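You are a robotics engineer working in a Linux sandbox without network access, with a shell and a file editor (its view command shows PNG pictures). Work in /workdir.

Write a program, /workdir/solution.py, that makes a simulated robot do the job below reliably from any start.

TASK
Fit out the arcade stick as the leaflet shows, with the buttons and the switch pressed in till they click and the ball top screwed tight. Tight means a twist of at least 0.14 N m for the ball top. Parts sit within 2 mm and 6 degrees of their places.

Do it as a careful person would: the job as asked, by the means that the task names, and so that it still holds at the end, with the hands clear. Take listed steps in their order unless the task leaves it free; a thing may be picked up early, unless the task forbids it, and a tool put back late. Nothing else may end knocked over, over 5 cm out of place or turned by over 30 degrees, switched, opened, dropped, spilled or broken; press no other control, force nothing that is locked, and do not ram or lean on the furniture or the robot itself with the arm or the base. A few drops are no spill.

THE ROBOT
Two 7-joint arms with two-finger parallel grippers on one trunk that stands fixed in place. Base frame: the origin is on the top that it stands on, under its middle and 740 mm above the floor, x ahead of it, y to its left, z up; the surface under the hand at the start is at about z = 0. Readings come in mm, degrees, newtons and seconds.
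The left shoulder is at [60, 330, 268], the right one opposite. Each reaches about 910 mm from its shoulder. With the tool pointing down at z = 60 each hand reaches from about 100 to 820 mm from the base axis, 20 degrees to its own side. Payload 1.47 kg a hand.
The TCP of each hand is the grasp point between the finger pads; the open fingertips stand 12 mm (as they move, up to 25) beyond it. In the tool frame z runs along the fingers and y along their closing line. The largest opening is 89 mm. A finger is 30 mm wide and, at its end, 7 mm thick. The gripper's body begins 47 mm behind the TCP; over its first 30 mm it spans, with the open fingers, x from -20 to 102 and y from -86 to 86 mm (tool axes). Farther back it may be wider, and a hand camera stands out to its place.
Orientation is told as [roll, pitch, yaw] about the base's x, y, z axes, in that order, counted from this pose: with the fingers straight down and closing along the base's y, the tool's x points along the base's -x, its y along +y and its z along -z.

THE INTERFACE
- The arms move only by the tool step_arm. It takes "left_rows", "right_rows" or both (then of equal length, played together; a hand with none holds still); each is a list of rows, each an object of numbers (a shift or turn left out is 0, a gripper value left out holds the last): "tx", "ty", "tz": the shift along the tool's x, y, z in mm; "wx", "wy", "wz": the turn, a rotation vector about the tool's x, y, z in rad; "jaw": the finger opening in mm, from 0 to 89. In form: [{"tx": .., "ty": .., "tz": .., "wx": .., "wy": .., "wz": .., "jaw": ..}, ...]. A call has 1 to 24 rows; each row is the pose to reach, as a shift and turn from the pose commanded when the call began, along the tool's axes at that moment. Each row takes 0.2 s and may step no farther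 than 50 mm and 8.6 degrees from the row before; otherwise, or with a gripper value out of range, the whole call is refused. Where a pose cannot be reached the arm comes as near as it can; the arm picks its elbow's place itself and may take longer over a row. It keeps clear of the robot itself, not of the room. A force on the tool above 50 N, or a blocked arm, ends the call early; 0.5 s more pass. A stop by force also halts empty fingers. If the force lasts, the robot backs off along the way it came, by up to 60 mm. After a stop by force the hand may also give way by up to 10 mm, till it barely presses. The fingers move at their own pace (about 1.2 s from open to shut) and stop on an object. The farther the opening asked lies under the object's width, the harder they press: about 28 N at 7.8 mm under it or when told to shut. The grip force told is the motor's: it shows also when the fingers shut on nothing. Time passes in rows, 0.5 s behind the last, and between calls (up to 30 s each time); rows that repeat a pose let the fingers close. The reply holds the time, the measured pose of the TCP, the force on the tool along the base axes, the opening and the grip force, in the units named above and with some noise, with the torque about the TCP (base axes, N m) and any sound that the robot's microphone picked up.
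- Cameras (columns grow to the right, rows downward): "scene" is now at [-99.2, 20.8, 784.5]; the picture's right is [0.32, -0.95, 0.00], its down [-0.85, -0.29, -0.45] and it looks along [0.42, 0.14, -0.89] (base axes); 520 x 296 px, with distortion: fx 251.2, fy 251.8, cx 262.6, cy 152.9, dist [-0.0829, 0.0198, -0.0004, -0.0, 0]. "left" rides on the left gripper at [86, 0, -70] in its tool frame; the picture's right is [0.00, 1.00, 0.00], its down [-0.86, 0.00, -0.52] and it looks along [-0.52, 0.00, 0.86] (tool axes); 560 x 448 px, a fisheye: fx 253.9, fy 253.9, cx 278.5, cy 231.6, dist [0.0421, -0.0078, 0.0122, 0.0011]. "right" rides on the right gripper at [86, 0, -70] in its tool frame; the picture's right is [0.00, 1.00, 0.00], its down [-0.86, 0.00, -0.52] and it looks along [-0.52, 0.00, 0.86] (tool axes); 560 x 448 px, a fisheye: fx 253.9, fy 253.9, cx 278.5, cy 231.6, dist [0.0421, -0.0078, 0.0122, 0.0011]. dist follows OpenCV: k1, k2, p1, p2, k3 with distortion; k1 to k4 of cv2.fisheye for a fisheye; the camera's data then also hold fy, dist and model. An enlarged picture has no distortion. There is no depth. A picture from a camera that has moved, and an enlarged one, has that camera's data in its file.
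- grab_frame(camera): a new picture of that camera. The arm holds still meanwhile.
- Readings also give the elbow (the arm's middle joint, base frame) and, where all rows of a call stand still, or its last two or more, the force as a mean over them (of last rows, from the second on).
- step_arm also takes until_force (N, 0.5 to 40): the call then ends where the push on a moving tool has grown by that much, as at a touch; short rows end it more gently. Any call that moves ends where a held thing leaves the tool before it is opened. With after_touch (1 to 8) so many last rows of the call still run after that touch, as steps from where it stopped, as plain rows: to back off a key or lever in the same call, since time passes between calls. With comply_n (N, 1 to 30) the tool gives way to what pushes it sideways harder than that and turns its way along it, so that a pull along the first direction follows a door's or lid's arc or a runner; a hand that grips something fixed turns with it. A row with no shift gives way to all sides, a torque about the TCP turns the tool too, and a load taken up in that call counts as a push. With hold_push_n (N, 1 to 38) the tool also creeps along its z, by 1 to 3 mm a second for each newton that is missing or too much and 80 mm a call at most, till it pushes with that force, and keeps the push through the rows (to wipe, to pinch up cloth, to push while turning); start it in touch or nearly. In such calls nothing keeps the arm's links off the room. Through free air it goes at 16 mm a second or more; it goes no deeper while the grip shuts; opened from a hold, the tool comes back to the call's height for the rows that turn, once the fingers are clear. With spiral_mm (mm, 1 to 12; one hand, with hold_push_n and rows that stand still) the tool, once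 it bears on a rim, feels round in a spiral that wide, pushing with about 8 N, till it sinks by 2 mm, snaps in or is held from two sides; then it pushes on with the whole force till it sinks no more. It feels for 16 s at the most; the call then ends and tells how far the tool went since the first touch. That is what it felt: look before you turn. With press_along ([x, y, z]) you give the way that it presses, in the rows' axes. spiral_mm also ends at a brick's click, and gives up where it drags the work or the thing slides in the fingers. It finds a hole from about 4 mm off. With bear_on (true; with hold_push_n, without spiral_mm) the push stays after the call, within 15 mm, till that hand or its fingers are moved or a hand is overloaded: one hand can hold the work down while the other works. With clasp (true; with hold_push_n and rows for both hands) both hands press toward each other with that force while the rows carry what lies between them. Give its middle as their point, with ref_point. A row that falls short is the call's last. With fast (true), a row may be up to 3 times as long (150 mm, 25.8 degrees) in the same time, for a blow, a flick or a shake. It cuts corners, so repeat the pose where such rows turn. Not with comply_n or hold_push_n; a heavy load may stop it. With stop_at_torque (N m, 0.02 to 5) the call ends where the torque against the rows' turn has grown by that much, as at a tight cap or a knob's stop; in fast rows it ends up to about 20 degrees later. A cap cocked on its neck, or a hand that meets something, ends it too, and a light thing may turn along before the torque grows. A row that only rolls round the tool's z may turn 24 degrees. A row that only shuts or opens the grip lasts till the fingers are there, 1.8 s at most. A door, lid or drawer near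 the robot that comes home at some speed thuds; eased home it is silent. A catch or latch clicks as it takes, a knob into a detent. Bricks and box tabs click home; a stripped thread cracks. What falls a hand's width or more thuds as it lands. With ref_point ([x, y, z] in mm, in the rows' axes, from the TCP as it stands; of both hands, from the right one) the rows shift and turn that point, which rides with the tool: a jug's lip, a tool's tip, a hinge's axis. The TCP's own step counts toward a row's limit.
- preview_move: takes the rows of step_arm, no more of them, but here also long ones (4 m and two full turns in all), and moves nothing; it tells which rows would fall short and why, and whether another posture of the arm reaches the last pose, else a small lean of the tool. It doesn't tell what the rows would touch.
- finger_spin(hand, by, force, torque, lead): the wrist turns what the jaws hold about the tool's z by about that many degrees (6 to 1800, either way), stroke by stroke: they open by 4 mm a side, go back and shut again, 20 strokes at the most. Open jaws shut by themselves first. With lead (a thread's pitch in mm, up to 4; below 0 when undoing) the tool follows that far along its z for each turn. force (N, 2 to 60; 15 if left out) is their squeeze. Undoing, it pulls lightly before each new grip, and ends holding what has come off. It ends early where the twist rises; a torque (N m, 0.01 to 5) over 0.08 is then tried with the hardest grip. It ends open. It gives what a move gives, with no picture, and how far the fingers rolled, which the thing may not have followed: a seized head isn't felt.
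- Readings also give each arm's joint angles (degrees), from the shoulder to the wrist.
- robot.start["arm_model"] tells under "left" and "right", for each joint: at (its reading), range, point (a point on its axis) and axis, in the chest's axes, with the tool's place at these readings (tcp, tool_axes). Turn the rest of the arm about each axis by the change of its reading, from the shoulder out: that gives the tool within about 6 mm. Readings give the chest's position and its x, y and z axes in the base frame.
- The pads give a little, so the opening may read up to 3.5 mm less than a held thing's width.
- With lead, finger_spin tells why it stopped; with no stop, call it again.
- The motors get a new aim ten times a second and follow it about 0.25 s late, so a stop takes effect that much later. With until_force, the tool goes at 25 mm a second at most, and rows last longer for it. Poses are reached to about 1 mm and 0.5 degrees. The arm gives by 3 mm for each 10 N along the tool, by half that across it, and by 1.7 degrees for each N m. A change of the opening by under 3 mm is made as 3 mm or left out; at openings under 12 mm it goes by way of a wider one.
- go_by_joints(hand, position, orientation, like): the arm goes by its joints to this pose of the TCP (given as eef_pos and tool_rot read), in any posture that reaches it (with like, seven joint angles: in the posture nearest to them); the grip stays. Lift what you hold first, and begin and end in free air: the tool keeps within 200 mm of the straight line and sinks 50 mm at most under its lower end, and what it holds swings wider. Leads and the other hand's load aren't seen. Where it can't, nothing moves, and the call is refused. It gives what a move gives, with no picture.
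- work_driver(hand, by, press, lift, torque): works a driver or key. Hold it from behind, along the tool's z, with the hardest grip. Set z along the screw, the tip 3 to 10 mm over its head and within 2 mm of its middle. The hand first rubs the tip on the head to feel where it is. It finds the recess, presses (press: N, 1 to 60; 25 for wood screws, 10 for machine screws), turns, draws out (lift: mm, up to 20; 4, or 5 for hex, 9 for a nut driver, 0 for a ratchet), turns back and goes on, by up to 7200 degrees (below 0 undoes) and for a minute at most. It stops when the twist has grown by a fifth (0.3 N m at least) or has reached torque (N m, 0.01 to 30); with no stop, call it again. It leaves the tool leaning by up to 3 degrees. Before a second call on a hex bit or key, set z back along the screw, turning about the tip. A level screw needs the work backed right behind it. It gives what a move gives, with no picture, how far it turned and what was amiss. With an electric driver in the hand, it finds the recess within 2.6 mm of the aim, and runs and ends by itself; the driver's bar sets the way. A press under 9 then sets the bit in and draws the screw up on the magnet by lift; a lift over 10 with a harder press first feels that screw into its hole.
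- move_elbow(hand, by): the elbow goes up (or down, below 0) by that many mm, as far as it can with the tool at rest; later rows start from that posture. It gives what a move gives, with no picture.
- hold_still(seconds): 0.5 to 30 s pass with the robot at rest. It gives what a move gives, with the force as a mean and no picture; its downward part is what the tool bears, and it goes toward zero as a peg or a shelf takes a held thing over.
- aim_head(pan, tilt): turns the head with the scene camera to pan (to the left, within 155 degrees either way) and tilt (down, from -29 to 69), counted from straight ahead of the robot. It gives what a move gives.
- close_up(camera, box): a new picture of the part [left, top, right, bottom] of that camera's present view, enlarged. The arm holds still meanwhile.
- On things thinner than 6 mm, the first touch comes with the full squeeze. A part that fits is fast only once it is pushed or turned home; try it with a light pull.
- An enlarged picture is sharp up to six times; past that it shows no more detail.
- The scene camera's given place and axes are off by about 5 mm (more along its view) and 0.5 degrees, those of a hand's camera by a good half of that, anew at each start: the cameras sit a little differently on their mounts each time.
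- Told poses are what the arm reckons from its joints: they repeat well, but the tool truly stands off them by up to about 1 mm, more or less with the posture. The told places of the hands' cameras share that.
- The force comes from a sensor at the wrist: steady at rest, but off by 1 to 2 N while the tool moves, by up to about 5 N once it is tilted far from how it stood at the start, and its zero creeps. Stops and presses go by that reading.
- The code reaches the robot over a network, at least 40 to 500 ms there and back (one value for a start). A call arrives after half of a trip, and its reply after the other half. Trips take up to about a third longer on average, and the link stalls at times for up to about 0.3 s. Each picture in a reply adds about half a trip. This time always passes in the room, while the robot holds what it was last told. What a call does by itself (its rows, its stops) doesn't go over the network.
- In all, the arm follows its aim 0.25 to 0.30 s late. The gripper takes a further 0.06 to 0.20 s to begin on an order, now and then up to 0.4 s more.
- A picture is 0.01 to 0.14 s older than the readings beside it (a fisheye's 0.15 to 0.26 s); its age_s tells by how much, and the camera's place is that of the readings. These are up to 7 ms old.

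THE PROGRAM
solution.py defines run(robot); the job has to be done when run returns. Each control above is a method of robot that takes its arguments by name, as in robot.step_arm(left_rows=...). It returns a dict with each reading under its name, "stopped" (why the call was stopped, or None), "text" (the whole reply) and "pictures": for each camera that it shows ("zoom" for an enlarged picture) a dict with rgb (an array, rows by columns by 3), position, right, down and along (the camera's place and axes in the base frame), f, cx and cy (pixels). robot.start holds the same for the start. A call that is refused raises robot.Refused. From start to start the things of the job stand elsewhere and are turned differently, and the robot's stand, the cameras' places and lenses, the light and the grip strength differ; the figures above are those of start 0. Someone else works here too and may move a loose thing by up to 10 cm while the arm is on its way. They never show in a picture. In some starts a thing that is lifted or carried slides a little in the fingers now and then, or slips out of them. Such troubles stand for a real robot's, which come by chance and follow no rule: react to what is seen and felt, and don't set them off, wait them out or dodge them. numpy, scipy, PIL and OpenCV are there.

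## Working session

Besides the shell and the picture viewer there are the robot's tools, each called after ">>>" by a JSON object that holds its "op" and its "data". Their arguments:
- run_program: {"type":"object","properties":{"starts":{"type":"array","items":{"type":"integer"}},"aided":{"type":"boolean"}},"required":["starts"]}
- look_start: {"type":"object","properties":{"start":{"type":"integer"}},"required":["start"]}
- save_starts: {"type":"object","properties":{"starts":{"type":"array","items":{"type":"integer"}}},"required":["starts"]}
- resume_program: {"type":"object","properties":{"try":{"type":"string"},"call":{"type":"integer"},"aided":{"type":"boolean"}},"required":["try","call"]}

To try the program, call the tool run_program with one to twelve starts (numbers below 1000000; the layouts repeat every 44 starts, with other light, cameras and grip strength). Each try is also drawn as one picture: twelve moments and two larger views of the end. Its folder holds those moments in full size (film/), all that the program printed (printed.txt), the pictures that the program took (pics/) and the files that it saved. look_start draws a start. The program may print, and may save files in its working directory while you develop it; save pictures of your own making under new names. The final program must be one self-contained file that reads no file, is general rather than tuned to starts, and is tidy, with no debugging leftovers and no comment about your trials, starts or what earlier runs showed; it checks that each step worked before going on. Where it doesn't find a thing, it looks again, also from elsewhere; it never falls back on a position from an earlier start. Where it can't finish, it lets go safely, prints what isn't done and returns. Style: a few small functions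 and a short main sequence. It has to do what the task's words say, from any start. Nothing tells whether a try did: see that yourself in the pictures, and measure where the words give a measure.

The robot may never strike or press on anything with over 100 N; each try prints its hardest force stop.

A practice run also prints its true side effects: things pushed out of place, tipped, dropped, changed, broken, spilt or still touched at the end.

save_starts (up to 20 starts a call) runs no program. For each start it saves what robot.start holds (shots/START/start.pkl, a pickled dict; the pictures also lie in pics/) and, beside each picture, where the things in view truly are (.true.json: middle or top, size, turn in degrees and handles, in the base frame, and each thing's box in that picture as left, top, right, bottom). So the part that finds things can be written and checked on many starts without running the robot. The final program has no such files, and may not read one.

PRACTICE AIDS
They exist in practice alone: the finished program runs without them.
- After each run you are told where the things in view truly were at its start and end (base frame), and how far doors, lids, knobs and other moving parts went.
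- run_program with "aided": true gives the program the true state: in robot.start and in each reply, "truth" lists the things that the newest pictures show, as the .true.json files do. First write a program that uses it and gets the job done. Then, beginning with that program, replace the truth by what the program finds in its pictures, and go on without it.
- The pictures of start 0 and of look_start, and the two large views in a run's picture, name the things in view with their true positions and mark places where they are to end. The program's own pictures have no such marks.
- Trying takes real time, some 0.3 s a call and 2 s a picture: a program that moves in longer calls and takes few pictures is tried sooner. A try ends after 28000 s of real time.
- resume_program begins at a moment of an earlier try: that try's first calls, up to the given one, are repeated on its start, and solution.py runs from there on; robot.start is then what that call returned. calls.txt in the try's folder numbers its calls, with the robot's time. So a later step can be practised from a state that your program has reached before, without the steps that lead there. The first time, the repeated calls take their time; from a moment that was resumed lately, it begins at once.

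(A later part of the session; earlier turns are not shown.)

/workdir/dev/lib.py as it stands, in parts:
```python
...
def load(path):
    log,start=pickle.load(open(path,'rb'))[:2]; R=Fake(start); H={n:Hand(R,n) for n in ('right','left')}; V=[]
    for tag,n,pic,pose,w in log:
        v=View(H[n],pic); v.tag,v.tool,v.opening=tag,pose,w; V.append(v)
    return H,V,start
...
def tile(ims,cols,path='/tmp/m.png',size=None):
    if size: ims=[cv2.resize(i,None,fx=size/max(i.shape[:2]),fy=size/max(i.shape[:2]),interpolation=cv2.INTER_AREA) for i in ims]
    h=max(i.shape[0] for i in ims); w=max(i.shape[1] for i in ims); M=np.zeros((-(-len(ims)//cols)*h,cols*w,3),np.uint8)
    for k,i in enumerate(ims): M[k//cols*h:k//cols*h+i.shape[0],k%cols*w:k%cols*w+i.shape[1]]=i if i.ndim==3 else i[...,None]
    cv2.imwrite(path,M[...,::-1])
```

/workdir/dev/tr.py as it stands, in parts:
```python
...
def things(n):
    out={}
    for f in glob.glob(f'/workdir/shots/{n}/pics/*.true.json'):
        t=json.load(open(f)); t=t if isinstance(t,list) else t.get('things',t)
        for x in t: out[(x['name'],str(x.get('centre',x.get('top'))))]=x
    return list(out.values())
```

```bash
cd /workdir; cat dev/src/00_base.py dev/src/10_view.py dev/src/15_case.py
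```

```text
"""Fits out the arcade stick as its leaflet shows.

Lengths are in mm and angles in degrees. A pose is a 4 x 4 matrix in the base frame.
"""
import itertools
from collections import namedtuple
from functools import cached_property

import cv2
import numpy as np
from numpy.linalg import inv, norm
from scipy.spatial.transform import Rotation


class Trouble(Exception):
    """A step did not go as planned."""


# ---------------------------------------------------------------- geometry

def shift(x=0, y=0, z=0):
    pose = np.eye(4)
    pose[:3, 3] = x, y, z
    return pose


def turn(x=0, y=0, z=0):
    pose = np.eye(4)
    pose[:3, :3] = Rotation.from_rotvec([x, y, z], degrees=True).as_matrix()
    return pose


def moved(pose, points):
    return np.asarray(points) @ pose[:3, :3].T + pose[:3, 3]


def spin_of(pose):
    """The pose's turn as a rotation vector."""
    return Rotation.from_matrix(pose[:3, :3]).as_rotvec(degrees=True)


def box(xs, ys, zs):
    return np.array(list(itertools.product(xs, ys, zs)), float)


def lathe(*profile, count=48):
    """Points on the rings (radius, height) of a round piece."""
    angles = np.linspace(0, 2 * np.pi, count, endpoint=False)
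    return np.array([(r * np.cos(a), r * np.sin(a), z) for r, z in profile for a in angles])


DOWN = turn(y=180)


# ---------------------------------------------------------------- pictures

# Each colour as (log red / green, log blue / green), once the table's colour is balanced to TABLE_RGB.
TINTS = {"table": (-0.18, 0.02), "tray": (0.15, -0.29), "white": (0.03, -0.05), "blue": (-0.38, 0.45),
         "purple": (0.35, 0.38), "red": (0.8, -0.1), "orange": (0.62, -0.68), "yellow": (0.18, -0.85),
         "green": (-0.55, -0.45)}
COLOURS = [*TINTS, "black"]
TABLE_RGB = np.array([0.83, 1, 1.015])


def told_pose(picture):
    return np.vstack([np.transpose([picture[key] for key in ("right", "down", "along", "position")]), [0, 0, 0, 1]])


def project(lens, points):
    """Array positions (column, row) of points given in the camera's frame."""
    x, y, z = np.moveaxis(points, -1, 0)
    scale = 1 / np.maximum(z, 1e-3)
    if lens.get("model") == "fisheye":
        radius = np.hypot(x, y) + 1e-9
        angle = np.minimum(np.arctan2(radius, z), 1.5)
        scale = angle * np.polyval([*lens["dist"][::-1], 1], angle ** 2) / radius
    return np.stack([lens["f"] * x * scale + lens["cx"], lens.get("fy", lens["f"]) * y * scale + lens["cy"]], -1) - 0.5


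def sample(image, pixels):
    return cv2.remap(image, pixels.astype(np.float32), None, cv2.INTER_LINEAR)


def blur(image, sigma):
    return cv2.GaussianBlur(image.astype(np.float32), (0, 0), sigma)


def white_balance(views):
    """Gains that give the table its standard colour in these pictures."""
    rgb = np.concatenate([view.rgb.reshape(-1, 3) for view in views])
    rgb = rgb[rgb[:, 1] > 60]
    red, _, blue = ratios = (rgb / rgb[:, 1:2]).T
    return TABLE_RGB / np.median(ratios[:, (red > 0.55) & (red < 0.92) & (abs(blue - 1) < 0.25)], axis=1)


class View:
    """A picture from a hand's camera."""

    def __init__(self, hand, picture):
        self.hand, self.picture, self.told = hand, picture, told_pose(picture)
        self.rgb, self.opening = blur(picture["rgb"], 0.7), hand["grip_width"]

    @property
    def pose(self):
        return self.told @ self.hand.mount

    def pixels(self, points):
        return project(self.picture, moved(inv(self.pose), points))

    def scale(self, point):
        """Pixels to the mm at a point."""
        return self.picture["f"] / norm(point - self.pose[:3, 3], axis=-1)

    @cached_property
    def labels(self):
        red, green, blue = np.moveaxis(np.log(self.rgb * self.hand.gains + 8), -1, 0)
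        labels = np.argmin([(red - green - a) ** 2 + (blue - green - b) ** 2 for a, b in TINTS.values()], axis=0)
        value = self.rgb.max(axis=2)
        dull = self.rgb.min(axis=2) > 0.6 * value - 10
        labels[dull & (value < 0.42 * np.percentile(value, 75))] = COLOURS.index("black")
        return labels

    def mask(self, *colours):
        return np.isin(self.labels, [COLOURS.index(colour) for colour in colours]).astype(np.float32)

    @cached_property
    def in_sight(self):
        """1 where the picture shows the room, 0 where it shows the gripper or nothing."""
        sight = np.ones(self.rgb.shape[:2], np.float32)
        body = box(np.linspace(-20, 20, 5), np.linspace(-90, 90, 9), (-45, -70))
        for piece in [body, *fingers(self.opening)]:
            pixels = project(self.picture, moved(inv(self.hand.eye @ self.hand.mount), piece))
            cv2.fillConvexPoly(sight, cv2.convexHull(np.clip(pixels, -1e4, 1e4).astype(np.int32)), 0)
        rows, columns = np.indices(sight.shape)
        sight[np.hypot(columns - self.picture["cx"], rows - self.picture["cy"]) > 1.1 * self.picture["f"]] = 0
        return cv2.erode(sight, np.ones((9, 9)), borderValue=0)

    def shows(self, pixels):
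        return sample(self.in_sight, np.reshape(pixels, (1, -1, 2)))[0] > 0.5


def trace(view, mask, pixels, normals, reach):
    """Seeks, along each normal, the sharp edge where the mask ends; gives the places and which were found."""
    steps = np.arange(-reach - 2.5, reach + 2.6, 0.25)
    places = pixels[:, None] + steps[:, None] * normals[:, None]
    rgb, inside = sample(view.rgb, places), sample(mask, places)
    score = norm(rgb[:, 13:-7] - rgb[:, 7:-13], axis=2) * (1 - 0.5 * (steps[10:-10] / reach) ** 2)
    gate = inside[:, :-20] * (1 - 0.85 * inside[:, 20:])
    score *= cv2.dilate(gate, np.ones((1, 9)))
    best = score.argmax(axis=1)
    within = (np.abs(places - np.divide(mask.shape[::-1], 2)) < np.divide(mask.shape[::-1], 2) - 1).all(axis=(1, 2))
    return places[np.arange(len(best)), best + 10], within & (score.max(axis=1) > 2)


def twist(values):
    return shift(*values[:3]) @ turn(*values[3:6])


def fit(thing, views, pose, spread, reaches, axes=None):
    """Moves a thing's pose till its outline lies on the edges in the views.

    spread tells how far each shift and turn (along axes) may be off; six more values free the camera's
    mount too. Gives the pose and the share of the outline that is borne out.
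    """
    spread, mount = np.array(spread, float), views[0].hand.mount
    frame = np.eye(4) if axes is None else axes.copy()
    frame[:3, 3] = moved(pose, thing.middle)
    masks, values = [thing.mask(view) for view in views], np.zeros(len(spread))

    def placed(values):
        if len(values) > 6:
            views[0].hand.mount = mount @ twist((values * spread)[6:])
        return frame @ twist(values * spread) @ inv(frame) @ pose

    def misses(values):
        at = placed(values)
        return np.concatenate([((view.pixels(moved(at, points)) - edge) * normals).sum(axis=1)
                               for view, points, normals, edge in found])

    for reach in reaches:
        found, count = [], 0
        for view, mask in zip(views, masks):
            at, scale = placed(values), view.scale(frame[:3, 3])
            points, normals = thing.outline(view, at)
            if len(points):
                edge, good = trace(view, mask, view.pixels(moved(at, points)), normals, max(reach * scale, 1.5))
                found.append((view, points[good], normals[good] / scale, edge[good]))
                count += len(points)
        if sum(len(points) for _, points, _, _ in found) < 10:
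            return placed(values), 0
        for _ in range(4):
            miss = misses(values)
            slopes = np.array([misses(values + nudge) - miss for nudge in 0.01 * np.eye(len(values))]) / 0.01
            weighted = slopes * 6000 / count / (1 + (4 * miss / reach) ** 2)
            values = values - np.linalg.solve(weighted @ slopes.T + np.eye(len(values)), weighted @ miss + values)
    return placed(values), np.sum(np.abs(misses(values)) < reaches[-1] / 2) / count


# ---------------------------------------------------------------- the case

PANEL = 55
SHAFT, SHAFT_TOP = (-11.7, 88.2), 92
SLOT, SLOT_HALF = (66.5, 112), (6.8, 9.75)
SMALL_HOLES = [(68, -24), (68, -62), (68, -100)]
FAR_HOLES = [(6, -2), (20, -41), (20, -80), (14, -119)]
NEAR_HOLES = [(-35, -2), (-21, -41), (-21, -80), (-27, -119)]


def circle(centre, radius):
    """Points round a dark disc on the panel, with their outward directions."""
    outward = lathe((1, 0), count=32)
    return np.c_[outward * radius + (*centre, PANEL), outward]


def oblong(centre, half, count=8):
    """The same for a dark oblong."""
    sides = np.array([p for s in (1, -1) for t in np.linspace(-0.8, 0.8, count) for p in ((s, t, 0), (t, s, 0))])
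    return np.c_[sides * (*half, 0) + (*centre, PANEL), np.trunc(sides)]


class Case:
    """The case: its pose, and the dark openings and rim of its panel."""
    middle = (0, 0, PANEL)

    def __init__(self):
        self.pose = None
        self.openings = {hole: circle(hole, 12.1 if hole in SMALL_HOLES else 15.1)
                         for hole in SMALL_HOLES + FAR_HOLES + NEAR_HOLES}
        self.openings.update({SLOT: oblong(SLOT, SLOT_HALF), SHAFT: circle(SHAFT, 11)})

    def covers(self, points, margin=0):
        return (np.abs(moved(inv(self.pose), points)[..., :2]) < np.add((95, 145), margin)).all(axis=-1)

    @staticmethod
    def mask(view):
        value = view.rgb.mean(axis=2)
        return (value < 0.6 * cv2.dilate(value, np.ones((7, 7)))).astype(np.float32)

    def outline(self, view, pose):
        rim = oblong((0, 0), (91.1, 141.3), 30) * (1, 1, 1, -1, -1, 1)
        points, outward = np.hsplit(np.vstack([rim, *self.openings.values()]), 2)
        pixels = view.pixels(moved(pose, points))
        normals = view.pixels(moved(pose, points + outward)) - pixels
        along = view.pixels(moved(pose, points + np.cross(outward, (0, 0, 1)))) - pixels
        along /= norm(along, axis=1, keepdims=True)
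        normals -= along * (normals * along).sum(axis=1, keepdims=True)
        seen = view.shows(pixels)
        return points[seen], (normals / norm(normals, axis=1, keepdims=True))[seen]

    def search(self, view):
        """The pose at which the panel best matches a wide picture."""
        cell, cells = 4, np.moveaxis(np.mgrid[-100:700:4, -500:600:4, PANEL:PANEL + 1], 0, -1)[:, :, 0]
        plan = sample(blur(view.rgb.mean(axis=2), 0.7), view.pixels(cells))
        picture = np.full((360, 360), 0.4, np.float32)
        picture[89:271, 39:321] = 1
        picture[97:115, 39:321] = 0.5
        for edge in self.openings.values():
            cv2.fillConvexPoly(picture, cv2.convexHull((edge[:, 1::-1] + 180).astype(np.int32)), 0)
        matches = []
        for yaw in range(-180, 180, 5):
            turned = cv2.warpAffine(picture, cv2.getRotationMatrix2D((180, 180), yaw, 1), (360, 360), borderValue=0.4)
            template = cv2.resize(turned, None, fx=1 / cell, fy=1 / cell, interpolation=cv2.INTER_AREA)
            _, score, _, (column, row) = cv2.minMaxLoc(cv2.matchTemplate(plan, template, cv2.TM_CCOEFF_NORMED))
            matches.append((score, shift(*(cells[row, column, :2] + 178)) @ turn(z=yaw)))
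        return max(matches, key=lambda match: match[0])[1]

    def find(self, views):
        """Finds the case afresh in any of these wide pictures."""
        fits = [fit(self, [view], self.search(view), [5, 5, 3, 0.5, 0.5, 3], [8, 4, 2, 1.5]) for view in views]
        pose, share = max(fits, key=lambda result: result[1])
        if share < 0.55:
            raise Trouble("the case is not to be seen")
        self.pose = shift(*pose[:2, 3]) @ turn(z=spin_of(pose)[2])
```

```bash
cd /workdir; cat dev/src/17_parts.py dev/src/20_hand.py
```

```text
# ---------------------------------------------------------------- the parts

Shape = namedtuple("Shape", "name pieces patch hold lying")
LARGE = Shape("large button", [lathe((14.3, 0), (14.8, 1), (14.8, 18.5)), lathe((16, 18.5), (16.5, 19.5), (16.5, 21), (15.5, 22)),
                               lathe((12.5, 22), (12.3, 25.5), (10, 26.8))], 15, 20, [85, 180])
SMALL = Shape("small button", [lathe((11.3, 0), (11.8, 1), (11.8, 18.5)), lathe((13, 18.5), (13.5, 19.5), (13.5, 21), (12.5, 22)),
                               lathe((9.5, 22), (9.3, 25.5), (7, 26.8))], 12, 20, [85, 180])
SWITCH = Shape("switch", [box((-6.4, 6.4), (-9.4, 9.4), (0, 16)), box((-8, 8), (-11, 11), (16, 18)),
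                          box((-4.7, 4.7), (-7.7, 7.7), (18, 21.7))], 8, 17, [84, 180])
SLEEVE = Shape("sleeve", [lathe((6.5, 0), (6.5, 31))], 6, 24, [90])
WASHER = Shape("washer", [lathe((19, 0), (19, 2))], 17, 1, [])
BALL = Shape("ball", [lathe(*[(17.5 * np.sin(a), 15.5 + 17.5 * np.cos(a)) for a in np.linspace(0, 2.66, 21)])], 15, 15.5, [])


class Part:
    """A loose part and its place on the case. Its frame has z up along its axis, from the middle of its foot."""

    def __init__(self, shape, colour, place):
        self.shape, self.colour, self.place = shape, colour, place
        self.points = np.vstack(shape.pieces)
        self.middle = np.array([0, 0, shape.hold if shape is BALL else self.points[:, 2].max() / 2])

    def __str__(self):
        return f"the {self.colour} {self.shape.name}"

    def mask(self, view):
        return blur(view.mask(self.colour, *["black"] * (self.shape is SWITCH)), 1)

    def hulls(self, view, pose):
        """Each piece's outline in a view, as its own points and as their pixels."""
        for piece in self.shape.pieces:
            pixels = view.pixels(moved(pose, piece))
            order = cv2.convexHull(np.float32(pixels), returnPoints=False).ravel()
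            yield piece[[*order, order[0]]], pixels[[*order, order[0]]]

    def silhouette(self, view, pose):
        image = np.zeros(view.rgb.shape[:2], np.uint8)
        for _, pixels in self.hulls(view, pose):
            cv2.fillConvexPoly(image, np.int32(np.clip(pixels, -1e4, 1e4) * 16), 1, shift=4)
        return image.astype(np.float32)

    def outline(self, view, pose):
        """Points along the part's silhouette, and their outward directions in the picture."""
        points, normals = [], []
        for corners, pixels in self.hulls(view, pose):
            sides = np.diff(pixels, axis=0)
            lengths = norm(sides, axis=1) + 1e-9
            index = np.interp(np.arange(0, lengths.sum(), 5), np.r_[0, np.cumsum(lengths)], np.arange(len(pixels)))
            side = index.astype(int)
            points.extend(corners[side] + np.diff(corners, axis=0)[side] * (index - side)[:, None])
            normals.extend((sides[:, ::-1] * (1, -1) / lengths[:, None])[side])
        points, normals = np.array(points), np.array(normals)
        beyond = view.pixels(moved(pose, points)) + 3 * normals
        free = (sample(self.silhouette(view, pose), beyond[None])[0] < 0.1) & view.shows(beyond)
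        return points[free], normals[free]

    def match(self, view, mask, pose):
        """Slides the silhouette onto the patch of the part's colour: (score, pose)."""
        inner, patch = (cv2.resize(image, None, fx=0.25, fy=0.25, interpolation=cv2.INTER_AREA)
                        for image in (self.silhouette(view, pose), mask))
        kernel = 1.8 * inner - 0.8 * cv2.dilate(inner, disc(8))
        scores = cv2.matchTemplate(np.pad(patch, 45), kernel / (inner.sum() + 1), cv2.TM_CCORR)
        _, score, _, best = cv2.minMaxLoc(scores)
        centre, *aside = view.pixels(moved(pose, self.middle) + [(0, 0, 0), (1, 0, 0), (0, 1, 0)])
        return score, shift(*np.linalg.solve(np.transpose(aside - centre), 4 * np.subtract(best, 45))) @ pose

    def recognise(self, view, near, ground):
        """The part's pose in a close-up of a place, whichever way up it lies; None if it is not there."""
        rolls = range(0, 180, 90 if self.shape is SWITCH else 180)
        turns = [turn(z=yaw) @ turn(y=tilt) @ turn(z=roll) for tilt in [0, *self.shape.lying] for yaw in range(0, 360, 15)
                 for roll in (rolls if tilt % 180 else [0]) if tilt % 180 or yaw < (180 if self.shape is SWITCH else 1)]
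        mask, guesses = self.mask(view), []
        for way in turns:
            foot = (*moved(way, self.middle)[:2], moved(way, self.points)[:, 2].min())
            guesses.append(self.match(view, mask, shift(*np.subtract((*near[:2], ground), foot)) @ way))
        guesses.sort(key=lambda guess: -guess[0])
        fits = [self.refine([view], pose) for score, pose in guesses[:5] if score > 0.3]
        pose, share = max(fits, key=lambda result: result[1], default=(None, 0))
        return pose, share

    def refine(self, views, pose):
        tilt = 0 if self.shape is BALL else 8
        return fit(self, views, pose, [4, 4, 4, tilt, tilt, 10], [2.5, 1.5, 1, 0.6])


# ---------------------------------------------------------------- the hands

def fingertip(opening):
    """How far the fingertips stand beyond the TCP."""
    return np.interp(opening, [0, 13, 27, 50, 70, 89], [24.3, 25.2, 25.2, 22.9, 18.7, 12.3])


def prism(xs, *sections, spacing=8):
    """Points that fill a piece of the gripper: between xs, through sections (least y, greatest y, z)."""
    def spread(a, b):
        return np.linspace(a, b, int(np.abs(np.subtract(b, a)).max() / spacing) + 2)
    return np.vstack([box(spread(*xs), spread(low, high), [z])
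                      for first, second in zip(sections, sections[1:]) for low, high, z in spread(first, second)])


def fingers(opening):
    """The pads and the brackets of the fingers, as convex pieces in the tool's frame."""
    tip, half = fingertip(opening), opening / 2
    pad = prism((-15, 15), (half, half + 7, tip), (half, half + 14, tip - 38))
    bracket = prism((-15, 15), (half, half + 14, tip - 38), (half, half + 38, tip - 56), (half, half + 42, -77))
    return [piece * (1, side, 1) for piece in (pad, bracket) for side in (1, -1)]


HOUSING = np.vstack([prism((-20, 20), (-55, 55, -47), (-55, 55, -77), spacing=12),
                     prism((-40, 40), (-55, 55, -77), (-45, 45, -150), (-45, 45, -290), spacing=20),
                     prism((-62, -40), (-25, 25, -90), (-25, 25, -130), spacing=20),
                     prism((66, 104), (-18, 18, -47), (-18, 18, -95), spacing=12)])


class Hand:
    """One arm with its gripper and its camera."""

    def __init__(self, robot, name):
        self.robot, self.name, self.reading = robot, name, robot.start
        self.arm = robot.start["arm_model"][name]
        self.side = 1 if name == "left" else -1
        self.shoulder = np.add(self.arm["point"][0], robot.start["chest position"])
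        self.lens = robot.start["pictures"][name]
        self.eye = inv(self.pose) @ told_pose(self.lens)
        self.mount, self.gains, self.load = np.eye(4), np.ones(3), np.empty((0, 3))

    def __getitem__(self, key):
        return self.reading[f"{self.name}_{key}"]

    @property
    def pose(self):
        pose = shift(*self["eef_pos"])
        pose[:3, :3] = Rotation.from_euler("xyz", self["tool_rot"], degrees=True).as_matrix()
        return pose @ DOWN

    def forward(self, joints):
        """The tool's pose, and the joints' points and axes, at these joint angles."""
        frame, points, axes = shift(*self.robot.start["chest position"]), [], []
        for axis, point, angle in zip(self.arm["axis"], self.arm["point"], np.subtract(joints, self.arm["at"])):
            points.append(moved(frame, point))
            axes.append(frame[:3, :3] @ axis)
            link = np.eye(4)
            link[:3, :3] = cv2.Rodrigues(np.multiply(axis, np.radians(angle)))[0]
            link[:3, 3] = point - link[:3, :3] @ point
            frame = frame @ link
        tool = shift(*self.arm["tcp"])
        tool[:3, :3] = np.transpose(self.arm["tool_axes"])
        return frame @ tool, np.array(points), np.array(axes)

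    def solve(self, pose):
        """Joint angles for a pose, elbow up and well inside the joints' ranges, or None."""
        x, y, _ = moved(pose, (0, 0, -200)) - self.shoulder
        joints = np.array([-self.side * np.degrees(np.arctan2(y, x)), 10, 0, 70, 0, 60, 0])
        low, high = np.transpose(self.arm["range"])
        for count in range(30):
            tool, points, axes = self.forward(joints)
            twist = spin_of(pose @ inv(tool))
            error = np.r_[pose[:3, 3] - tool[:3, 3], 200 * np.radians(twist)]
            if norm(error) < 0.2:
                room = np.minimum(joints - low, high - joints)
                return joints if (room > [15, 10, 0, 6, 40, 10, 20]).all() and joints[3] > 15 else None
            slopes = np.vstack([np.cross(axes, tool[:3, 3] - points).T, 200 * axes.T]) * [1, 1, 0, 1, 1, 1, 1]
            change = np.degrees(slopes.T @ np.linalg.solve(slopes @ slopes.T + 25 * np.eye(6), error))
            joints += change * min(1, 25 / np.abs(change[:6]).max()) if count else np.eye(7)[6] * (twist @ axes[6])
            joints[6] = (joints[6] + 180) % 360 - 180
        return None

    def forearm(self, joints):
        """Points along the underside of the forearm."""
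        elbow, wrist = self.forward(joints)[1][[3, 5]]
        return (np.linspace(elbow, wrist, 8)[:, None] + box((-40, 40), (-40, 40), [-55])).reshape(-1, 3)

    def step(self, rows, **options):
        self.reading = self.robot.step_arm(**{f"{self.name}_rows": rows}, **options)
        return self.reading["stopped"]

    def rows_to(self, pose, stride=45):
        """Rows along the straight line to a pose."""
        way = inv(self.pose) @ pose
        length, angle = norm(way[:3, 3]), norm(spin_of(way))
        count = int(max(length / stride, angle / 8)) + 1
        shares = np.arange(1, count + 1) / count
        whole = np.r_[way[:3, 3], np.radians(spin_of(way))]
        return [dict(zip(("tx", "ty", "tz", "wx", "wy", "wz"), (whole * share).tolist())) for share in shares]

    def move(self, pose, stride=45, **options):
        """Goes straight to a pose; tells why it stopped short, if it did."""
        rows = self.rows_to(pose, stride)
        stopped = self.step(rows[:24], **options)
        return self.move(pose, stride, **options) if len(rows) > 24 and not stopped else stopped

    def swing(self, pose):
        """Goes to a pose by the joints."""
        joints = self.solve(pose)
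        if joints is None:
            raise Trouble("out of reach")
        angles = Rotation.from_matrix((pose @ DOWN)[:3, :3]).as_euler("xyz", degrees=True)
        try:
            self.reading = self.robot.go_by_joints(hand=self.name, position=pose[:3, 3].tolist(),
                                                   orientation=angles.tolist(), like=joints.tolist())
        except self.robot.Refused as refusal:
            raise Trouble(str(refusal))

    def jaw(self, opening):
        self.step([{"jaw": float(opening)}] * 2)

    def outward(self, bearing, radius, height):
        """A pose round the shoulder, the tool down and the camera outward; the bearing counts toward the middle."""
        return shift(*self.shoulder[:2]) @ turn(z=-self.side * bearing) @ shift(radius, 0, height) @ turn(z=180) @ DOWN

    def look(self, point=None, radius=0):
        """A picture: all that the camera sees, or a close-up round a point."""
        self.reading = self.robot.hold_still(seconds=0.5)
        if point is None:
            return View(self, self.robot.grab_frame(camera=self.name)["pictures"][self.name])
        eye = self.pose @ self.eye @ self.mount
        centre = project(self.lens, moved(inv(eye), [point]))[0]
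        half = max(40, self.lens["f"] * radius / norm(point - eye[:3, 3]))
        corners = np.clip([centre - half, centre + half], 0, self.lens["rgb"].shape[1::-1])
        reply = self.robot.close_up(camera=self.name, box=corners.astype(int).ravel().tolist())
        return View(self, reply["pictures"]["zoom"])
```

```bash
cd /workdir; cat dev/src/30_bench.py dev/src/40_route.py dev/x_data.py dev/lib.py dev/t_rec.py dev/tr.py
```

```text
# ---------------------------------------------------------------- the bench

CELL, CORNER = 2, np.array([-160, -760])
CELLS = np.moveaxis(np.mgrid[CORNER[0]:800:CELL, CORNER[1]:800:CELL, 0:1], 0, -1)[:, :, 0].astype(np.float32)
MARGINS = (4, 10, 22)


def disc(radius):
    return cv2.getStructuringElement(cv2.MORPH_ELLIPSE, (2 * round(radius / CELL) + 1,) * 2)


def within(point, radius):
    """The cells that lie this near a point."""
    return norm(CELLS[..., :2] - point[:2], axis=2) < radius


def opened(mask, radius):
    """The mask without its patches that are narrower than a disc."""
    return cv2.morphologyEx(np.uint8(mask), cv2.MORPH_OPEN, disc(radius))


class Bench:
    """A plan of the table made from several wide pictures: each cell's colour and how high things stand on it."""

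    def __init__(self, views, case, hands):
        self.case, on_case = case, case.covers(CELLS)
        self.cells = CELLS + np.multiply.outer(11 + PANEL * on_case, (0, 0, 1))
        votes = sum(self.poll(view) for view in views)
        self.shares = dict(zip(COLOURS, votes / (votes.sum(axis=0) + 0.2)))
        bare = self.shares["table"] + 0.5 * self.shares["tray"] > 0.22
        taken = ~bare & ~case.covers(CELLS, 6)
        large = opened(1 - opened(~taken, 4), 32) > 0
        depth = CELLS[..., 0] - np.maximum.accumulate(np.where(large, CORNER[0], CELLS[..., 0]))
        tray = opened(self.shares["tray"] > self.shares["table"], 6)
        rims = cv2.morphologyEx(tray, cv2.MORPH_GRADIENT, disc(2))
        wall = CELLS[..., 0] > CELLS[opened(self.shares["table"] > 0.5, 20) > 0, 0].max()
        mast = within((0, 0), 52) * 150 + (CELLS[..., 0] < 0) * (abs(CELLS[..., 1]) < 35) * 450
        columns = sum(within(hand.shoulder, 60) for hand in hands) * 260
        shaft = within(moved(case.pose, (*SHAFT, 0)), 8) * SHAFT_TOP
        slopes = large * np.clip(2.8 * depth + 20, 45, 275)
        self.large = large | (mast + columns > 0)
        self.heights = np.max([4 * tray, 8 * rims, 38 * taken, PANEL * on_case, shaft, slopes, columns, mast,
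                               1000 * wall], axis=0).astype(np.float32)
        self.update()

    def update(self):
        self.swollen = np.array([cv2.dilate(self.heights, disc(margin)) for margin in MARGINS])

    def poll(self, view):
        """What one picture says of each cell's colour, weighted by how squarely it looks at it."""
        rays = view.pose[:3, 3] - self.cells
        hidden = self.case.covers(self.cells + rays * (PANEL - self.cells[..., 2:]) / rays[..., 2:])
        pixels = view.pixels(self.cells).astype(np.float32)
        weight = sample(view.in_sight, pixels) * np.clip(2.5 * rays[..., 2] / norm(rays, axis=2) - 1, 0, 1)
        weight[hidden & (self.cells[..., 2] < PANEL)] = 0
        labels = cv2.remap(np.uint8(view.labels), pixels, None, cv2.INTER_NEAREST)
        return np.equal.outer(range(len(COLOURS)), labels) * np.float32(weight)

    def spots(self, colour, radius):
        """Places where a patch of about this colour and radius lies, the likeliest first."""
        inner, ring = disc(radius), disc(radius + 14) - np.pad(disc(radius + 6), 4)
        score = cv2.filter2D(self.shares[colour], -1, inner / inner.sum())
        score -= cv2.filter2D(self.shares[colour], -1, ring / ring.sum())
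        peaks = (score == cv2.dilate(score, disc(radius + 4))) & (score > 0.15)
        score -= 0.4 * self.large + np.maximum(norm(CELLS[..., :2] - self.case.pose[:2, 3], axis=2) - 420, 0) / 400
        return list(self.cells[peaks][np.argsort(-score[peaks])])

    def forget(self, point, radius):
        """Takes a part off the plan."""
        self.heights[within(point, radius) & (self.heights == 38)] = 0
        self.update()

    def intrusion(self, points):
        """How deep the points reach into what stands on the table, for each of the MARGINS round it."""
        rows, columns = np.clip((points[:, :2] - CORNER) / CELL + 0.5, 0, np.subtract(CELLS.shape[:2], 1)).astype(int).T
        return np.maximum(self.swollen[:, rows, columns] - points[:, 2], 0).max(axis=1)


# ---------------------------------------------------------------- finding the way

FREE_AIR = 155


def raised(pose, height):
    return shift(z=max(0, height - pose[2, 3])) @ pose


def crowding(bench, points):
    """A cost for how near these points come to things; infinite where they would hit."""
    depths = bench.intrusion(points)
    return np.inf if depths[0] > 4 else 20 * depths[0] + np.dot(depths[1:] > 4, (25, 10))


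def reaches(hand, bench, pose):
    """Whether the arm can take this pose, and come down to it from free air."""
    joints = hand.solve(pose)
    return (joints is not None and not bench.intrusion(hand.forearm(joints))[0]
            and hand.solve(raised(pose, FREE_AIR)) is not None)


def leg_is_clear(hand, bench, start, end):
    cloud = np.vstack([HOUSING, *fingers(hand["grip_width"]), hand.load])
    for joints in np.linspace(start, end, int(np.abs(np.subtract(end, start)).max() / 4) + 2)[1:-1]:
        if bench.intrusion(np.vstack([moved(hand.forward(joints)[0], cloud) - (0, 0, 8), hand.forearm(joints)]))[0]:
            return False
    return True


def travel(hand, bench, goal):
    """Lifts the tool into free air and takes it by the lowest clear way to above the goal."""
    def above(pose, height):
        out = pose[:2, 3] - hand.shoulder[:2]
        inward = out * (np.clip(norm(out), 300, 800 - 0.6 * height) / norm(out) - 1)
        return shift(*inward) @ raised(pose, height)

    if hand.pose[2, 3] < FREE_AIR - 5:
        hand.move(raised(hand.pose, FREE_AIR))
    goal = raised(goal, FREE_AIR)
    detours = [[above(pose, height) for pose in ends] for height in (230, 360)
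               for ends in ([goal], [hand.pose], [hand.pose, goal])]
    for route in [[], *detours]:
        stops = [hand["joint angles"], *map(hand.solve, [*route, goal])]
        if all(stop is not None for stop in stops) and all(leg_is_clear(hand, bench, *leg) for leg in zip(stops, stops[1:])):
            for pose in [*route, goal]:
                hand.swing(pose)
            return
    raise Trouble("no clear way")


def viewpoints(hands, bench, point, seen_from=()):
    """Poses from which a hand sees a point well and from a new side, the best first."""
    choices, cloud = [], np.vstack([HOUSING, *fingers(60)])
    for yaw, back, height in itertools.product(range(0, 360, 30), (0, -70, 70), (150, 230, 330)):
        pose = shift(*point) @ turn(z=yaw) @ shift(-back, 0, height) @ DOWN
        ray = moved(pose, hands[0].eye[:3, 3]) - point
        sight = point + np.outer(np.linspace(25, 200, 30), ray / norm(ray)) - (0, 0, 10)
        cost = crowding(bench, moved(pose, cloud)) + min(3 * bench.intrusion(sight)[0], 150) + height / 2 + abs(back) / 2
        cost += sum(100 * max(0, 0.5 + ray[:2] @ (eye - point)[:2] / norm(ray[:2]) / norm((eye - point)[:2])) for eye in seen_from)
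        for hand in hands:
            out = pose[:3, 3] - hand.shoulder
            choices.append((cost + abs(norm(out[:2]) - 420) / 6 - 10 * pose[:2, 0] @ out[:2] / norm(out[:2]), hand, pose))
    choices.sort(key=lambda choice: choice[0])
    return ((hand, pose) for cost, hand, pose in choices if cost < np.inf and reaches(hand, bench, pose))


import pickle
def keep(log, tag, view):
    log.append((tag, view.hand.name, view.picture, view.hand.pose, view.hand['grip_width'])); return view
def park(h,bench): 
    if abs(h['joint angles'][0]+90)>2: travel(h,bench,h.outward(-90,330,500))
def run(robot):
    np.set_printoptions(precision=2, suppress=True, linewidth=150)
    hands=[Hand(robot,'right'),Hand(robot,'left')]; log=[]; views=[]; case=Case()
    for h in hands: h.swing(h.outward(-90,330,500))
    for h in hands:
        W=[]
        for b,r,z in ((-45,400,340),(-5,430,340),(25,400,340),(45,560,340),(55,380,340),(80,300,340)):
            h.swing(h.outward(b,r,z)); W.append(keep(log,'survey',h.look()))
        h.gains=white_balance(W); views+=W
        if case.pose is None: case.find(W[2:])
        C=[]
        c=moved(case.pose,(-20,-50,0)); out=c[:2]-h.shoulder[:2]; b=-h.side*np.degrees(np.arctan2(out[1],out[0]))
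        base=h.outward(b,np.clip(norm(out),300,600),340); h.swing(base)
        for yaw in (-135,-45,45,135):
            h.swing(shift(z=-150)@base@turn(z=yaw)); C.append(keep(log,'calib',h.look()))
        h.swing(base)
        case.pose,sh=fit(case,C,case.pose,[5,5,0,0,0,2,3,3,4,.4,.4,.4],[10,5,2,1]); print(h.name,case.pose[:3,3],sh,h.mount[:3,3],spin_of(h.mount))
        h.swing(h.outward(-90,330,500))
    bench=Bench(views,case,hands)
    T=[t for t in robot.start['truth'] if any(k in t['name'] for k in('button','ball','switch','sleeve','washer'))]
    for k,t in enumerate(T):
        P=np.array(t['centre']); bench.forget(P,24); eyes=[]; use=hands
        for i in range(3 if 'ball' in t['name'] else 2):
            for n,(h,pose) in enumerate(viewpoints(use,bench,P,eyes)):
                try:
                    park(hands[h is hands[0]],bench); travel(h,bench,pose)
                    q=h.solve(pose); d=np.abs(q-h['joint angles']).max()
                    if d>8: print('posture',t['name'],P,q,h['joint angles'])
                    v=keep(log,('part',k,t['name'],P,t['tilt'],t['yaw']),h.look(P,38)); eyes.append(v.pose[:3,3]); use=[h]; break
                except Trouble as e:
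                    print(t['name'],P,h.name,pose[:3,3],str(e)[:150])
                    if n>3: break
            else: print('no view',t['name'],P)
    for name,p in (('slot',SLOT),('shaft',SHAFT)):
        P=moved(case.pose,(*p,PANEL)); eyes=[]; use=hands
        for i in range(3):
            h,pose=next(viewpoints(use,bench,P-(0,0,30),eyes)); park(hands[h is hands[0]],bench); travel(h,bench,pose)
            v=keep(log,name,h.look(P+(0,0,8),42)); eyes.append(v.pose[:3,3]); use=[h]
    pickle.dump((log,{k:v for k,v in robot.start.items()}),open('views.pkl','wb'))
import glob,pickle,sys,json,time
sys.path.insert(0,'/workdir/dev')
from tr import things
exec(''.join(open(f).read() for f in sorted(glob.glob('/workdir/dev/src/*.py'))),globals())
np.set_printoptions(precision=2,suppress=True,linewidth=170)
class Fake:
    Refused=KeyError
    def __init__(s,start): s.start=start
def load(path):
    log,start=pickle.load(open(path,'rb'))[:2]; R=Fake(start); H={n:Hand(R,n) for n in ('right','left')}; V=[]
    for tag,n,pic,pose,w in log:
        v=View(H[n],pic); v.tag,v.tool,v.opening=tag,pose,w; V.append(v)
    return H,V,start
def start_views(n):
    start=pickle.load(open(f'/workdir/shots/{n}/start.pkl','rb')); R=Fake(start); H={k:Hand(R,k) for k in ('right','left')}
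    return H,[View(H[k],start['pictures'][k]) for k in H]
def tile(ims,cols,path='/tmp/m.png',size=None):
    if size: ims=[cv2.resize(i,None,fx=size/max(i.shape[:2]),fy=size/max(i.shape[:2]),interpolation=cv2.INTER_AREA) for i in ims]
    h=max(i.shape[0] for i in ims); w=max(i.shape[1] for i in ims); M=np.zeros((-(-len(ims)//cols)*h,cols*w,3),np.uint8)
    for k,i in enumerate(ims): M[k//cols*h:k//cols*h+i.shape[0],k%cols*w:k%cols*w+i.shape[1]]=i if i.ndim==3 else i[...,None]
    cv2.imwrite(path,M[...,::-1])
exec(open('/workdir/dev/lib.py').read())
def prep(path):
    H,V,s=load(path); c=Case(); c.find([v for v in V if v.tag=='calib'][:1])
    for h in H.values():
        h.gains=white_balance([v for v in V if v.hand is h and v.tag=='survey'])
        c.pose,sh=fit(c,[v for v in V if v.hand is h and v.tag=='calib'],c.pose,[5,5,0,0,0,2,3,3,4,.4,.4,.4],[10,5,2,1])
    return H,V,c
SH={'large':LARGE,'small':SMALL,'rocke':SWITCH,'shaft':SLEEVE,'dust ':WASHER,'ball ':BALL}
def part_of(v):
    sh=SH[v.tag[2][:5]]
    if sh in (LARGE,SMALL) if False else sh is LARGE or sh is SMALL:
        L=v.labels[230:330,230:330].ravel(); col=COLOURS[np.bincount(L).argmax()]
    else: col={'switch':'purple','ball':'red'}.get(sh.name,'black')
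    return Part(sh,col,None)
def draw(v,part,pose,txt='',size=260,crop=130):
    im=v.picture['rgb'].copy(); P,N=part.outline(v,pose)
    for u in v.pixels(moved(pose,P)): cv2.circle(im,tuple(np.int32(u*16)),16,(0,255,255),-1,shift=4)
    im=cv2.resize(im[crop:-crop,crop:-crop],(size,size),interpolation=cv2.INTER_AREA); cv2.putText(im,txt,(2,12),0,.45,(255,255,0)); return im
def tilt_of(T): return np.degrees(np.arccos(np.clip(T[2,2],-1,1)))
if __name__=='__main__':
  ims=[]; rng=np.random.default_rng(0); store=[]
  for n in (4,16,17,10):
    H,V,c=prep(f'runs/017_start{n}/views.pkl'); t=time.time()
    G={}
    for v in V:
        if v.tag[0]=='part': G.setdefault(v.tag[1],[]).append(v)
    for k,vs in G.items():
        p=part_of(vs[0]); P=vs[0].tag[3]; R=[p.recognise(v,P+rng.normal(size=3)*4,12 if p.shape is WASHER else 2) for v in vs]
        if any(r[0] is None for r in R): print(n,p,'NONE',[r[1] for r in R]); continue
        J,sh=p.refine(vs,max(R,key=lambda r:r[1])[0]); m=moved(J,p.middle); store.append((n,k,J))
        print(n,str(p)[4:16],vs[0].tag[4],'J %.2f t%.1f'%(sh,tilt_of(J)),(m-P).round(1),*['| %.2f t%.0f %.1f'%(r[1],tilt_of(r[0]),moved(r[0],p.middle)[2]-m[2]) for r in R])
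        if sh<.85 or p.shape is SWITCH: ims+=[draw(v,p,J,f'{n} {sh:.2f}') for v in vs[:2]]
    print(time.time()-t)
  pickle.dump(store,open('/tmp/poses.pkl','wb')); tile(ims[:24],6)
import json,glob
def things(n):
    out={}
    for f in glob.glob(f'/workdir/shots/{n}/pics/*.true.json'):
        t=json.load(open(f)); t=t if isinstance(t,list) else t.get('things',t)
        for x in t: out[(x['name'],str(x.get('centre',x.get('top'))))]=x
    return list(out.values())
```

```bash
cd /workdir; time python dev/t_rec.py 2>&1 | tail -80; python -c "
import sys; sys.path.insert(0,'dev')
from tr import things
for t in things(4): print(t)
" | cut -c1-330
```

```text
4 black sleeve 0 J 0.29 t5.4 [  3.2  -3.1 -25. ] | 0.85 t2 14.3 | 0.87 t2 6.1
4 black washer 0 J 0.83 t0.7 [ 0.4  0.1 -0.1] | 0.75 t6 0.1 | 0.96 t0 -0.3
4 blue large b 0 J 0.90 t1.2 [ 0.2  0.2 -0.2] | 0.94 t9 -1.9 | 0.98 t1 -0.5
4 red large bu 0 J 0.69 t9.0 [-0.3 -1.3  0.3] | 0.97 t9 -2.0 | 0.94 t9 -2.2
4 yellow large 0 J 0.92 t0.9 [ 0.4 -0.2  0.2] | 0.97 t1 -0.2 | 0.96 t2 0.1
4 green large  0 J 0.55 t8.2 [-0.3 -1.4  0.6] | 0.86 t8 -3.7 | 0.83 t9 -2.6
4 yellow large 0 J 0.74 t8.1 [0.7 0.1 0.5] | 0.90 t9 -1.6 | 0.92 t9 -1.4
4 green large  0 J 0.94 t0.6 [ 0.4  0.3 -0.5] | 0.90 t9 -0.8 | 0.94 t1 -0.4
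4 blue large b 77 J 0.53 t78.3 [ 0.1 -1.3 -1.1] | 0.76 t76 -6.2 | 0.83 t77 -4.1
4 red large bu 0 J 0.69 t7.7 [-0.8 -0.2 -0. ] | 0.98 t8 -1.6 | 0.82 t2 -0.6
4 white small  0 J 0.72 t8.8 [ 0.5 -0.2  0.4] | 0.95 t9 -0.9 | 0.86 t10 -0.9
4 white small  0 J 0.99 t2.1 [ 0.3 -1.2  0.1] | 0.98 t3 -0.2 | 1.00 t1 0.7
4 purple switc 84 J 0.53 t84.2 [-1.3 -3.5 -4.2] | 0.78 t89 6.5 | 0.80 t84 0.1
4 red ball 0 J 0.89 t0.0 [-0.2 -1.7 -0.1] | 0.96 t0 -0.9 | 0.98 t0 -1.0 | 0.99 t0 -1.4
8.07566499710083
16 black sleeve 90 J 0.76 t91.1 [-0.8 -0.3  0.5] | 0.82 t87 -2.9 | 0.98 t89 -0.8
16 black washer 0 J 0.93 t1.3 [0.7 0.2 0.1] | 0.96 t1 -0.8 | 1.00 t0 -1.4
16 red large bu 0 J 0.68 t7.9 [ 0.1  1.5 -0.8] | 0.88 t9 -2.4 | 1.00 t3 1.4
16 yellow large 0 J 0.64 t9.7 [-0.9 -0.9  0.1] | 0.93 t9 -1.5 | 0.41 t89 -2.3
16 green large  0 J 0.90 t1.8 [-0.7 -0.7 -0.3] | 0.93 t10 -1.0 | 0.96 t2 -0.5
16 yellow large 0 J 0.82 t0.8 [-0.5 -0.8  0.2] | 0.90 t1 0.2 | 0.92 t2 -1.4
16 green large  0 J 0.81 t5.4 [ 0.7  0.6 -0.7] | 0.92 t10 -0.6 | 1.00 t6 1.3
16 blue large b 0 J 0.88 t2.9 [-1.3 -0.9 -0.5] | 0.97 t3 -1.2 | 1.00 t0 0.6
16 red large bu 0 J 0.81 t2.0 [-1.3 -0.  -0.2] | 0.82 t9 -2.3 | 0.91 t2 -0.8
16 white small  0 J 0.74 t8.3 [-0.8 -1.2  0.5] | 0.97 t9 -1.3 | 0.88 t2 0.4
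16 orange small 0 J 0.69 t9.2 [0.5 0.9 0.8] | 0.83 t10 -2.6 | 0.81 t13 -6.7
16 white small  4 J 0.77 t1.9 [-0.5 -0.6  0.6] | 0.73 t3 0.5 | 0.70 t3 1.0
16 purple switc 84 J 0.65 t91.0 [-0.1  0.4 -1. ] | 0.74 t82 -2.0 | 0.90 t89 -2.0
16 red ball 127 J 0.96 t0.0 [1.1 0.6 0.1] | 1.00 t0 0.3 | 0.99 t0 -0.5 | 0.99 t0 -0.0
7.713871479034424
17 black sleeve 0 J 0.61 t1.6 [-5.6  1.1 -8.3] | 0.98 t2 -0.6 | 0.44 t13 1.9
17 blue large b 0 J 0.86 t3.5 [-1.1 -1.  -0.2] | 0.95 t3 -0.9 | 1.00 t1 0.3
17 red large bu 0 J 0.72 t7.0 [-0.7 -1.9 -1.2] | 0.83 t9 -2.1 | 1.00 t1 1.5
17 yellow large 0 J 0.91 t1.6 [-0.4 -0.5  0.1] | 0.88 t4 -0.9 | 1.00 t0 0.7
17 green large  0 J 0.64 t176.8 [ 0.3  0.3 13.7] | 0.93 t9 -15.0 | 1.00 t177 0.0
17 yellow large 0 J 0.72 t9.0 [-0.7 -1.   0.4] | 0.92 t9 -1.3 | 0.89 t9 -1.9
17 green large  0 J 1.00 t6.1 [ 0.   0.1 -0.1] | 1.00 t6 -0.0
17 blue large b 0 J 0.78 t8.9 [-0.8 -1.6 -0.2] | 0.98 t9 -1.0 | 0.96 t2 -0.5
17 red large bu 0 J 0.68 t8.3 [-1.1 -1.6  0.3] | 0.94 t8 -2.0 | 0.60 t60 -16.3
17 white small  0 J 0.98 t0.3 [0.5 1.3 0.1] | 0.97 t1 0.8 | 1.00 t1 0.9
17 orange small 0 J 0.66 t177.6 [-0.5 -1.1 12.5] | 1.00 t178 1.1 | 0.84 t4 -13.6
17 white small  0 J 0.71 t2.5 [-0.6 -1.1 -0.6] | 0.86 t2 0.9 | 0.87 t9 0.9
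17 purple switc 84 J 0.49 t5.0 [-0.2  3.5 -4.6] | 0.83 t5 -2.5 | 0.63 t7 -1.4
17 red ball 0 J 0.98 t0.0 [-0.7 -1.5 -0.5] | 1.00 t0 -0.4 | 1.00 t0 -1.6 | 1.00 t0 -0.9
8.612244606018066
10 black sleeve 0 J 0.69 t2.3 [ 0.2  0.6 -3.4] | 0.74 t3 -0.6 | 0.86 t2 -7.9
10 black washer 0 J 0.96 t1.4 [0.6 0.  0.7] | 0.99 t0 -1.3 | 0.96 t1 -1.3
10 blue large b 0 J 0.89 t1.3 [ 0.7  0.9 -0.3] | 0.98 t2 -0.5 | 0.96 t9 -1.5
10 red large bu 0 J 0.51 t7.7 [ 0.6 -0.9  0.8] | 0.87 t9 -4.2 | 0.58 t64 -16.7
10 yellow large 0 J 0.68 t9.8 [-0.  -0.7  0.4] | 0.93 t9 -1.5 | 0.91 t9 -1.9
10 green large  0 J 0.97 t3.2 [-0.2  1.1 -2.3] | 0.97 t3 -0.0
10 yellow large 0 J 0.74 t9.9 [-0.2 -1.1  0.6] | 0.99 t9 -1.3 | 0.92 t9 -2.0
10 green large  0 J 0.54 t7.4 [ 0.5 -0.8  0.5] | 0.92 t10 -2.1 | 0.96 t10 -1.6
10 blue large b 0 J 0.89 t1.1 [ 0.2  1.1 -0.3] | 0.96 t1 -0.8 | 0.98 t2 -0.6
10 red large bu 0 J 0.70 t8.6 [ 0.5 -1.   0.7] | 0.94 t9 -3.1 | 0.96 t9 -2.3
10 white small  0 J 0.99 t2.0 [ 0.4  1.2 -0.3] | 1.00 t1 1.1 | 0.98 t3 0.2
10 orange small 0 J 0.66 t8.6 [ 0.2 -1.2  0.8] | 0.89 t9 -2.8 | 0.67 t2 -1.2
10 white small  0 J 0.99 t2.2 [-0.3 -0.7  0. ] | 0.97 t3 0.3 | 1.00 t0 0.8
10 purple switc 84 J 0.58 t88.8 [ 0.5  2.3 -1.9] | 0.72 t81 -1.6 | 0.65 t177 11.2
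10.240196943283081
{'name': 'shaft sleeve', 'centre': [293.0, 382.0, 16.0], 'size': [13.0, 13.0, 31.0], 'yaw': 94.0, 'tilt': 0, 'foot_top_z': [0.0, 31.0], 'box': [320, -58, 343, -34]}
{'name': 'dust washer', 'centre': [270.0, 243.0, 13.0], 'size': [38.0, 36.0, 2.0], 'yaw': 93.0, 'tilt': 0, 'foot_top_z': [12.0, 14.0], 'box': [187, -74, 228, -41]}
{'name': 'large arcade button', 'centre': [464.0, -330.0, 14.0], 'size': [33.0, 33.0, 27.0], 'yaw': -33.0, 'tilt': 0, 'foot_top_z': [0.0, 27.0]}
{'name': 'large arcade button', 'centre': [471.0, 219.0, 14.0], 'size': [33.0, 33.0, 27.0], 'yaw': -19.0, 'tilt': 0, 'foot_top_z': [0.0, 27.0], 'box': [177, 84, 209, 114]}
{'name': 'large arcade button', 'centre': [387.0, -266.0, 18.0], 'size': [33.0, 33.0, 27.0], 'yaw': -86.0, 'tilt': 0, 'foot_top_z': [4.0, 31.0]}
{'name': 'large arcade button', 'centre': [383.0, 289.0, 18.0], 'size': [33.0, 33.0, 27.0], 'yaw': -44.0, 'tilt': 0, 'foot_top_z': [4.0, 31.0], 'box': [231, 7, 263, 38]}
{'name': 'large arcade button', 'centre': [550.0, -301.0, 14.0], 'size': [33.0, 33.0, 27.0], 'yaw': -39.0, 'tilt': 0, 'foot_top_z': [0.0, 27.0], 'box': [-24, 176, -6, 197]}
{'name': 'large arcade button', 'centre': [338.0, -367.0, 14.0], 'size': [33.0, 33.0, 27.0], 'yaw': -64.0, 'tilt': 0, 'foot_top_z': [0.0, 27.0]}
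{'name': 'large arcade button', 'centre': [310.0, 333.0, 21.0], 'size': [33.0, 33.0, 27.0], 'yaw': -47.0, 'tilt': 77, 'foot_top_z': [-1.0, 43.0], 'box': [272, -52, 302, -23]}
{'name': 'large arcade button', 'centre': [492.0, -61.0, 14.0], 'size': [33.0, 33.0, 27.0], 'yaw': -64.0, 'tilt': 0, 'foot_top_z': [0.0, 27.0], 'box': [29, 128, 55, 155]}
{'name': 'small arcade button', 'centre': [254.0, -247.0, 18.0], 'size': [27.0, 27.0, 27.0], 'yaw': -113.0, 'tilt': 0, 'foot_top_z': [4.0, 31.0]}
{'name': 'small arcade button', 'centre': [153.0, 65.0, 14.0], 'size': [27.0, 27.0, 27.0], 'yaw': 97.0, 'tilt': 0, 'foot_top_z': [0.0, 27.0]}
{'name': 'small arcade button', 'centre': [120.0, 10.0, 14.0], 'size': [27.0, 27.0, 27.0], 'yaw': 110.0, 'tilt': 0, 'foot_top_z': [0.0, 27.0]}
{'name': 'rocker switch', 'centre': [95.0, -209.0, 8.0], 'size': [22.0, 16.0, 22.0], 'yaw': 136.0, 'tilt': 84, 'foot_top_z': [-2.0, 17.0]}
{'name': 'ball top', 'centre': [179.0, 286.0, 24.0], 'size': [35.0, 35.0, 33.0], 'yaw': 10.0, 'tilt': 0, 'foot_top_z': [7.0, 40.0]}
{'name': 'leaflet', 'centre': [628.0, 47.0, 133.0], 'size': [420.0, 193.0, 265.0], 'yaw': -91.0, 'tilt': 0, 'foot_top_z': [0.0, 265.0], 'box': [-27, 142, 244, 416]}
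real	0m39.563s
user	0m38.869s
sys	0m1.051s
```

View /workdir/start0/pics/000_scene.png

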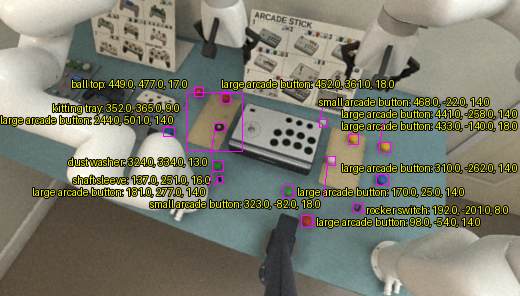

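```bash
cd /workdir; cat > dev/t_show.py <<'E'
exec(open('/workdir/dev/t_rec.py').read().split("if __name__")[0])
pat=sys.argv[1]; ims=[]
for n in map(int,sys.argv[2].split(',')):
    H,V,s=load(f'runs/017_start{n}/views.pkl')
    for v in V:
        nm=v.tag[2] if v.tag[0]=='part' else str(v.tag)
        if pat in nm:
            im=v.picture['rgb']; c=int(sys.argv[3]); im=im[c:im.shape[0]-c,c:im.shape[1]-c].copy()
            im=(255*(im/255.)**.75).astype(np.uint8)
            ims.append(im)
print(len(ims),V[-1].picture['rgb'].shape,V[-1].picture['f'])
tile(ims[:int(sys.argv[5])],int(sys.argv[4]),size=int(sys.argv[6]))
E
python dev/t_show.py rocker 4,16,17,10 130 4 8 380
```

```text
8 (560, 560, 3) 1548.5
```

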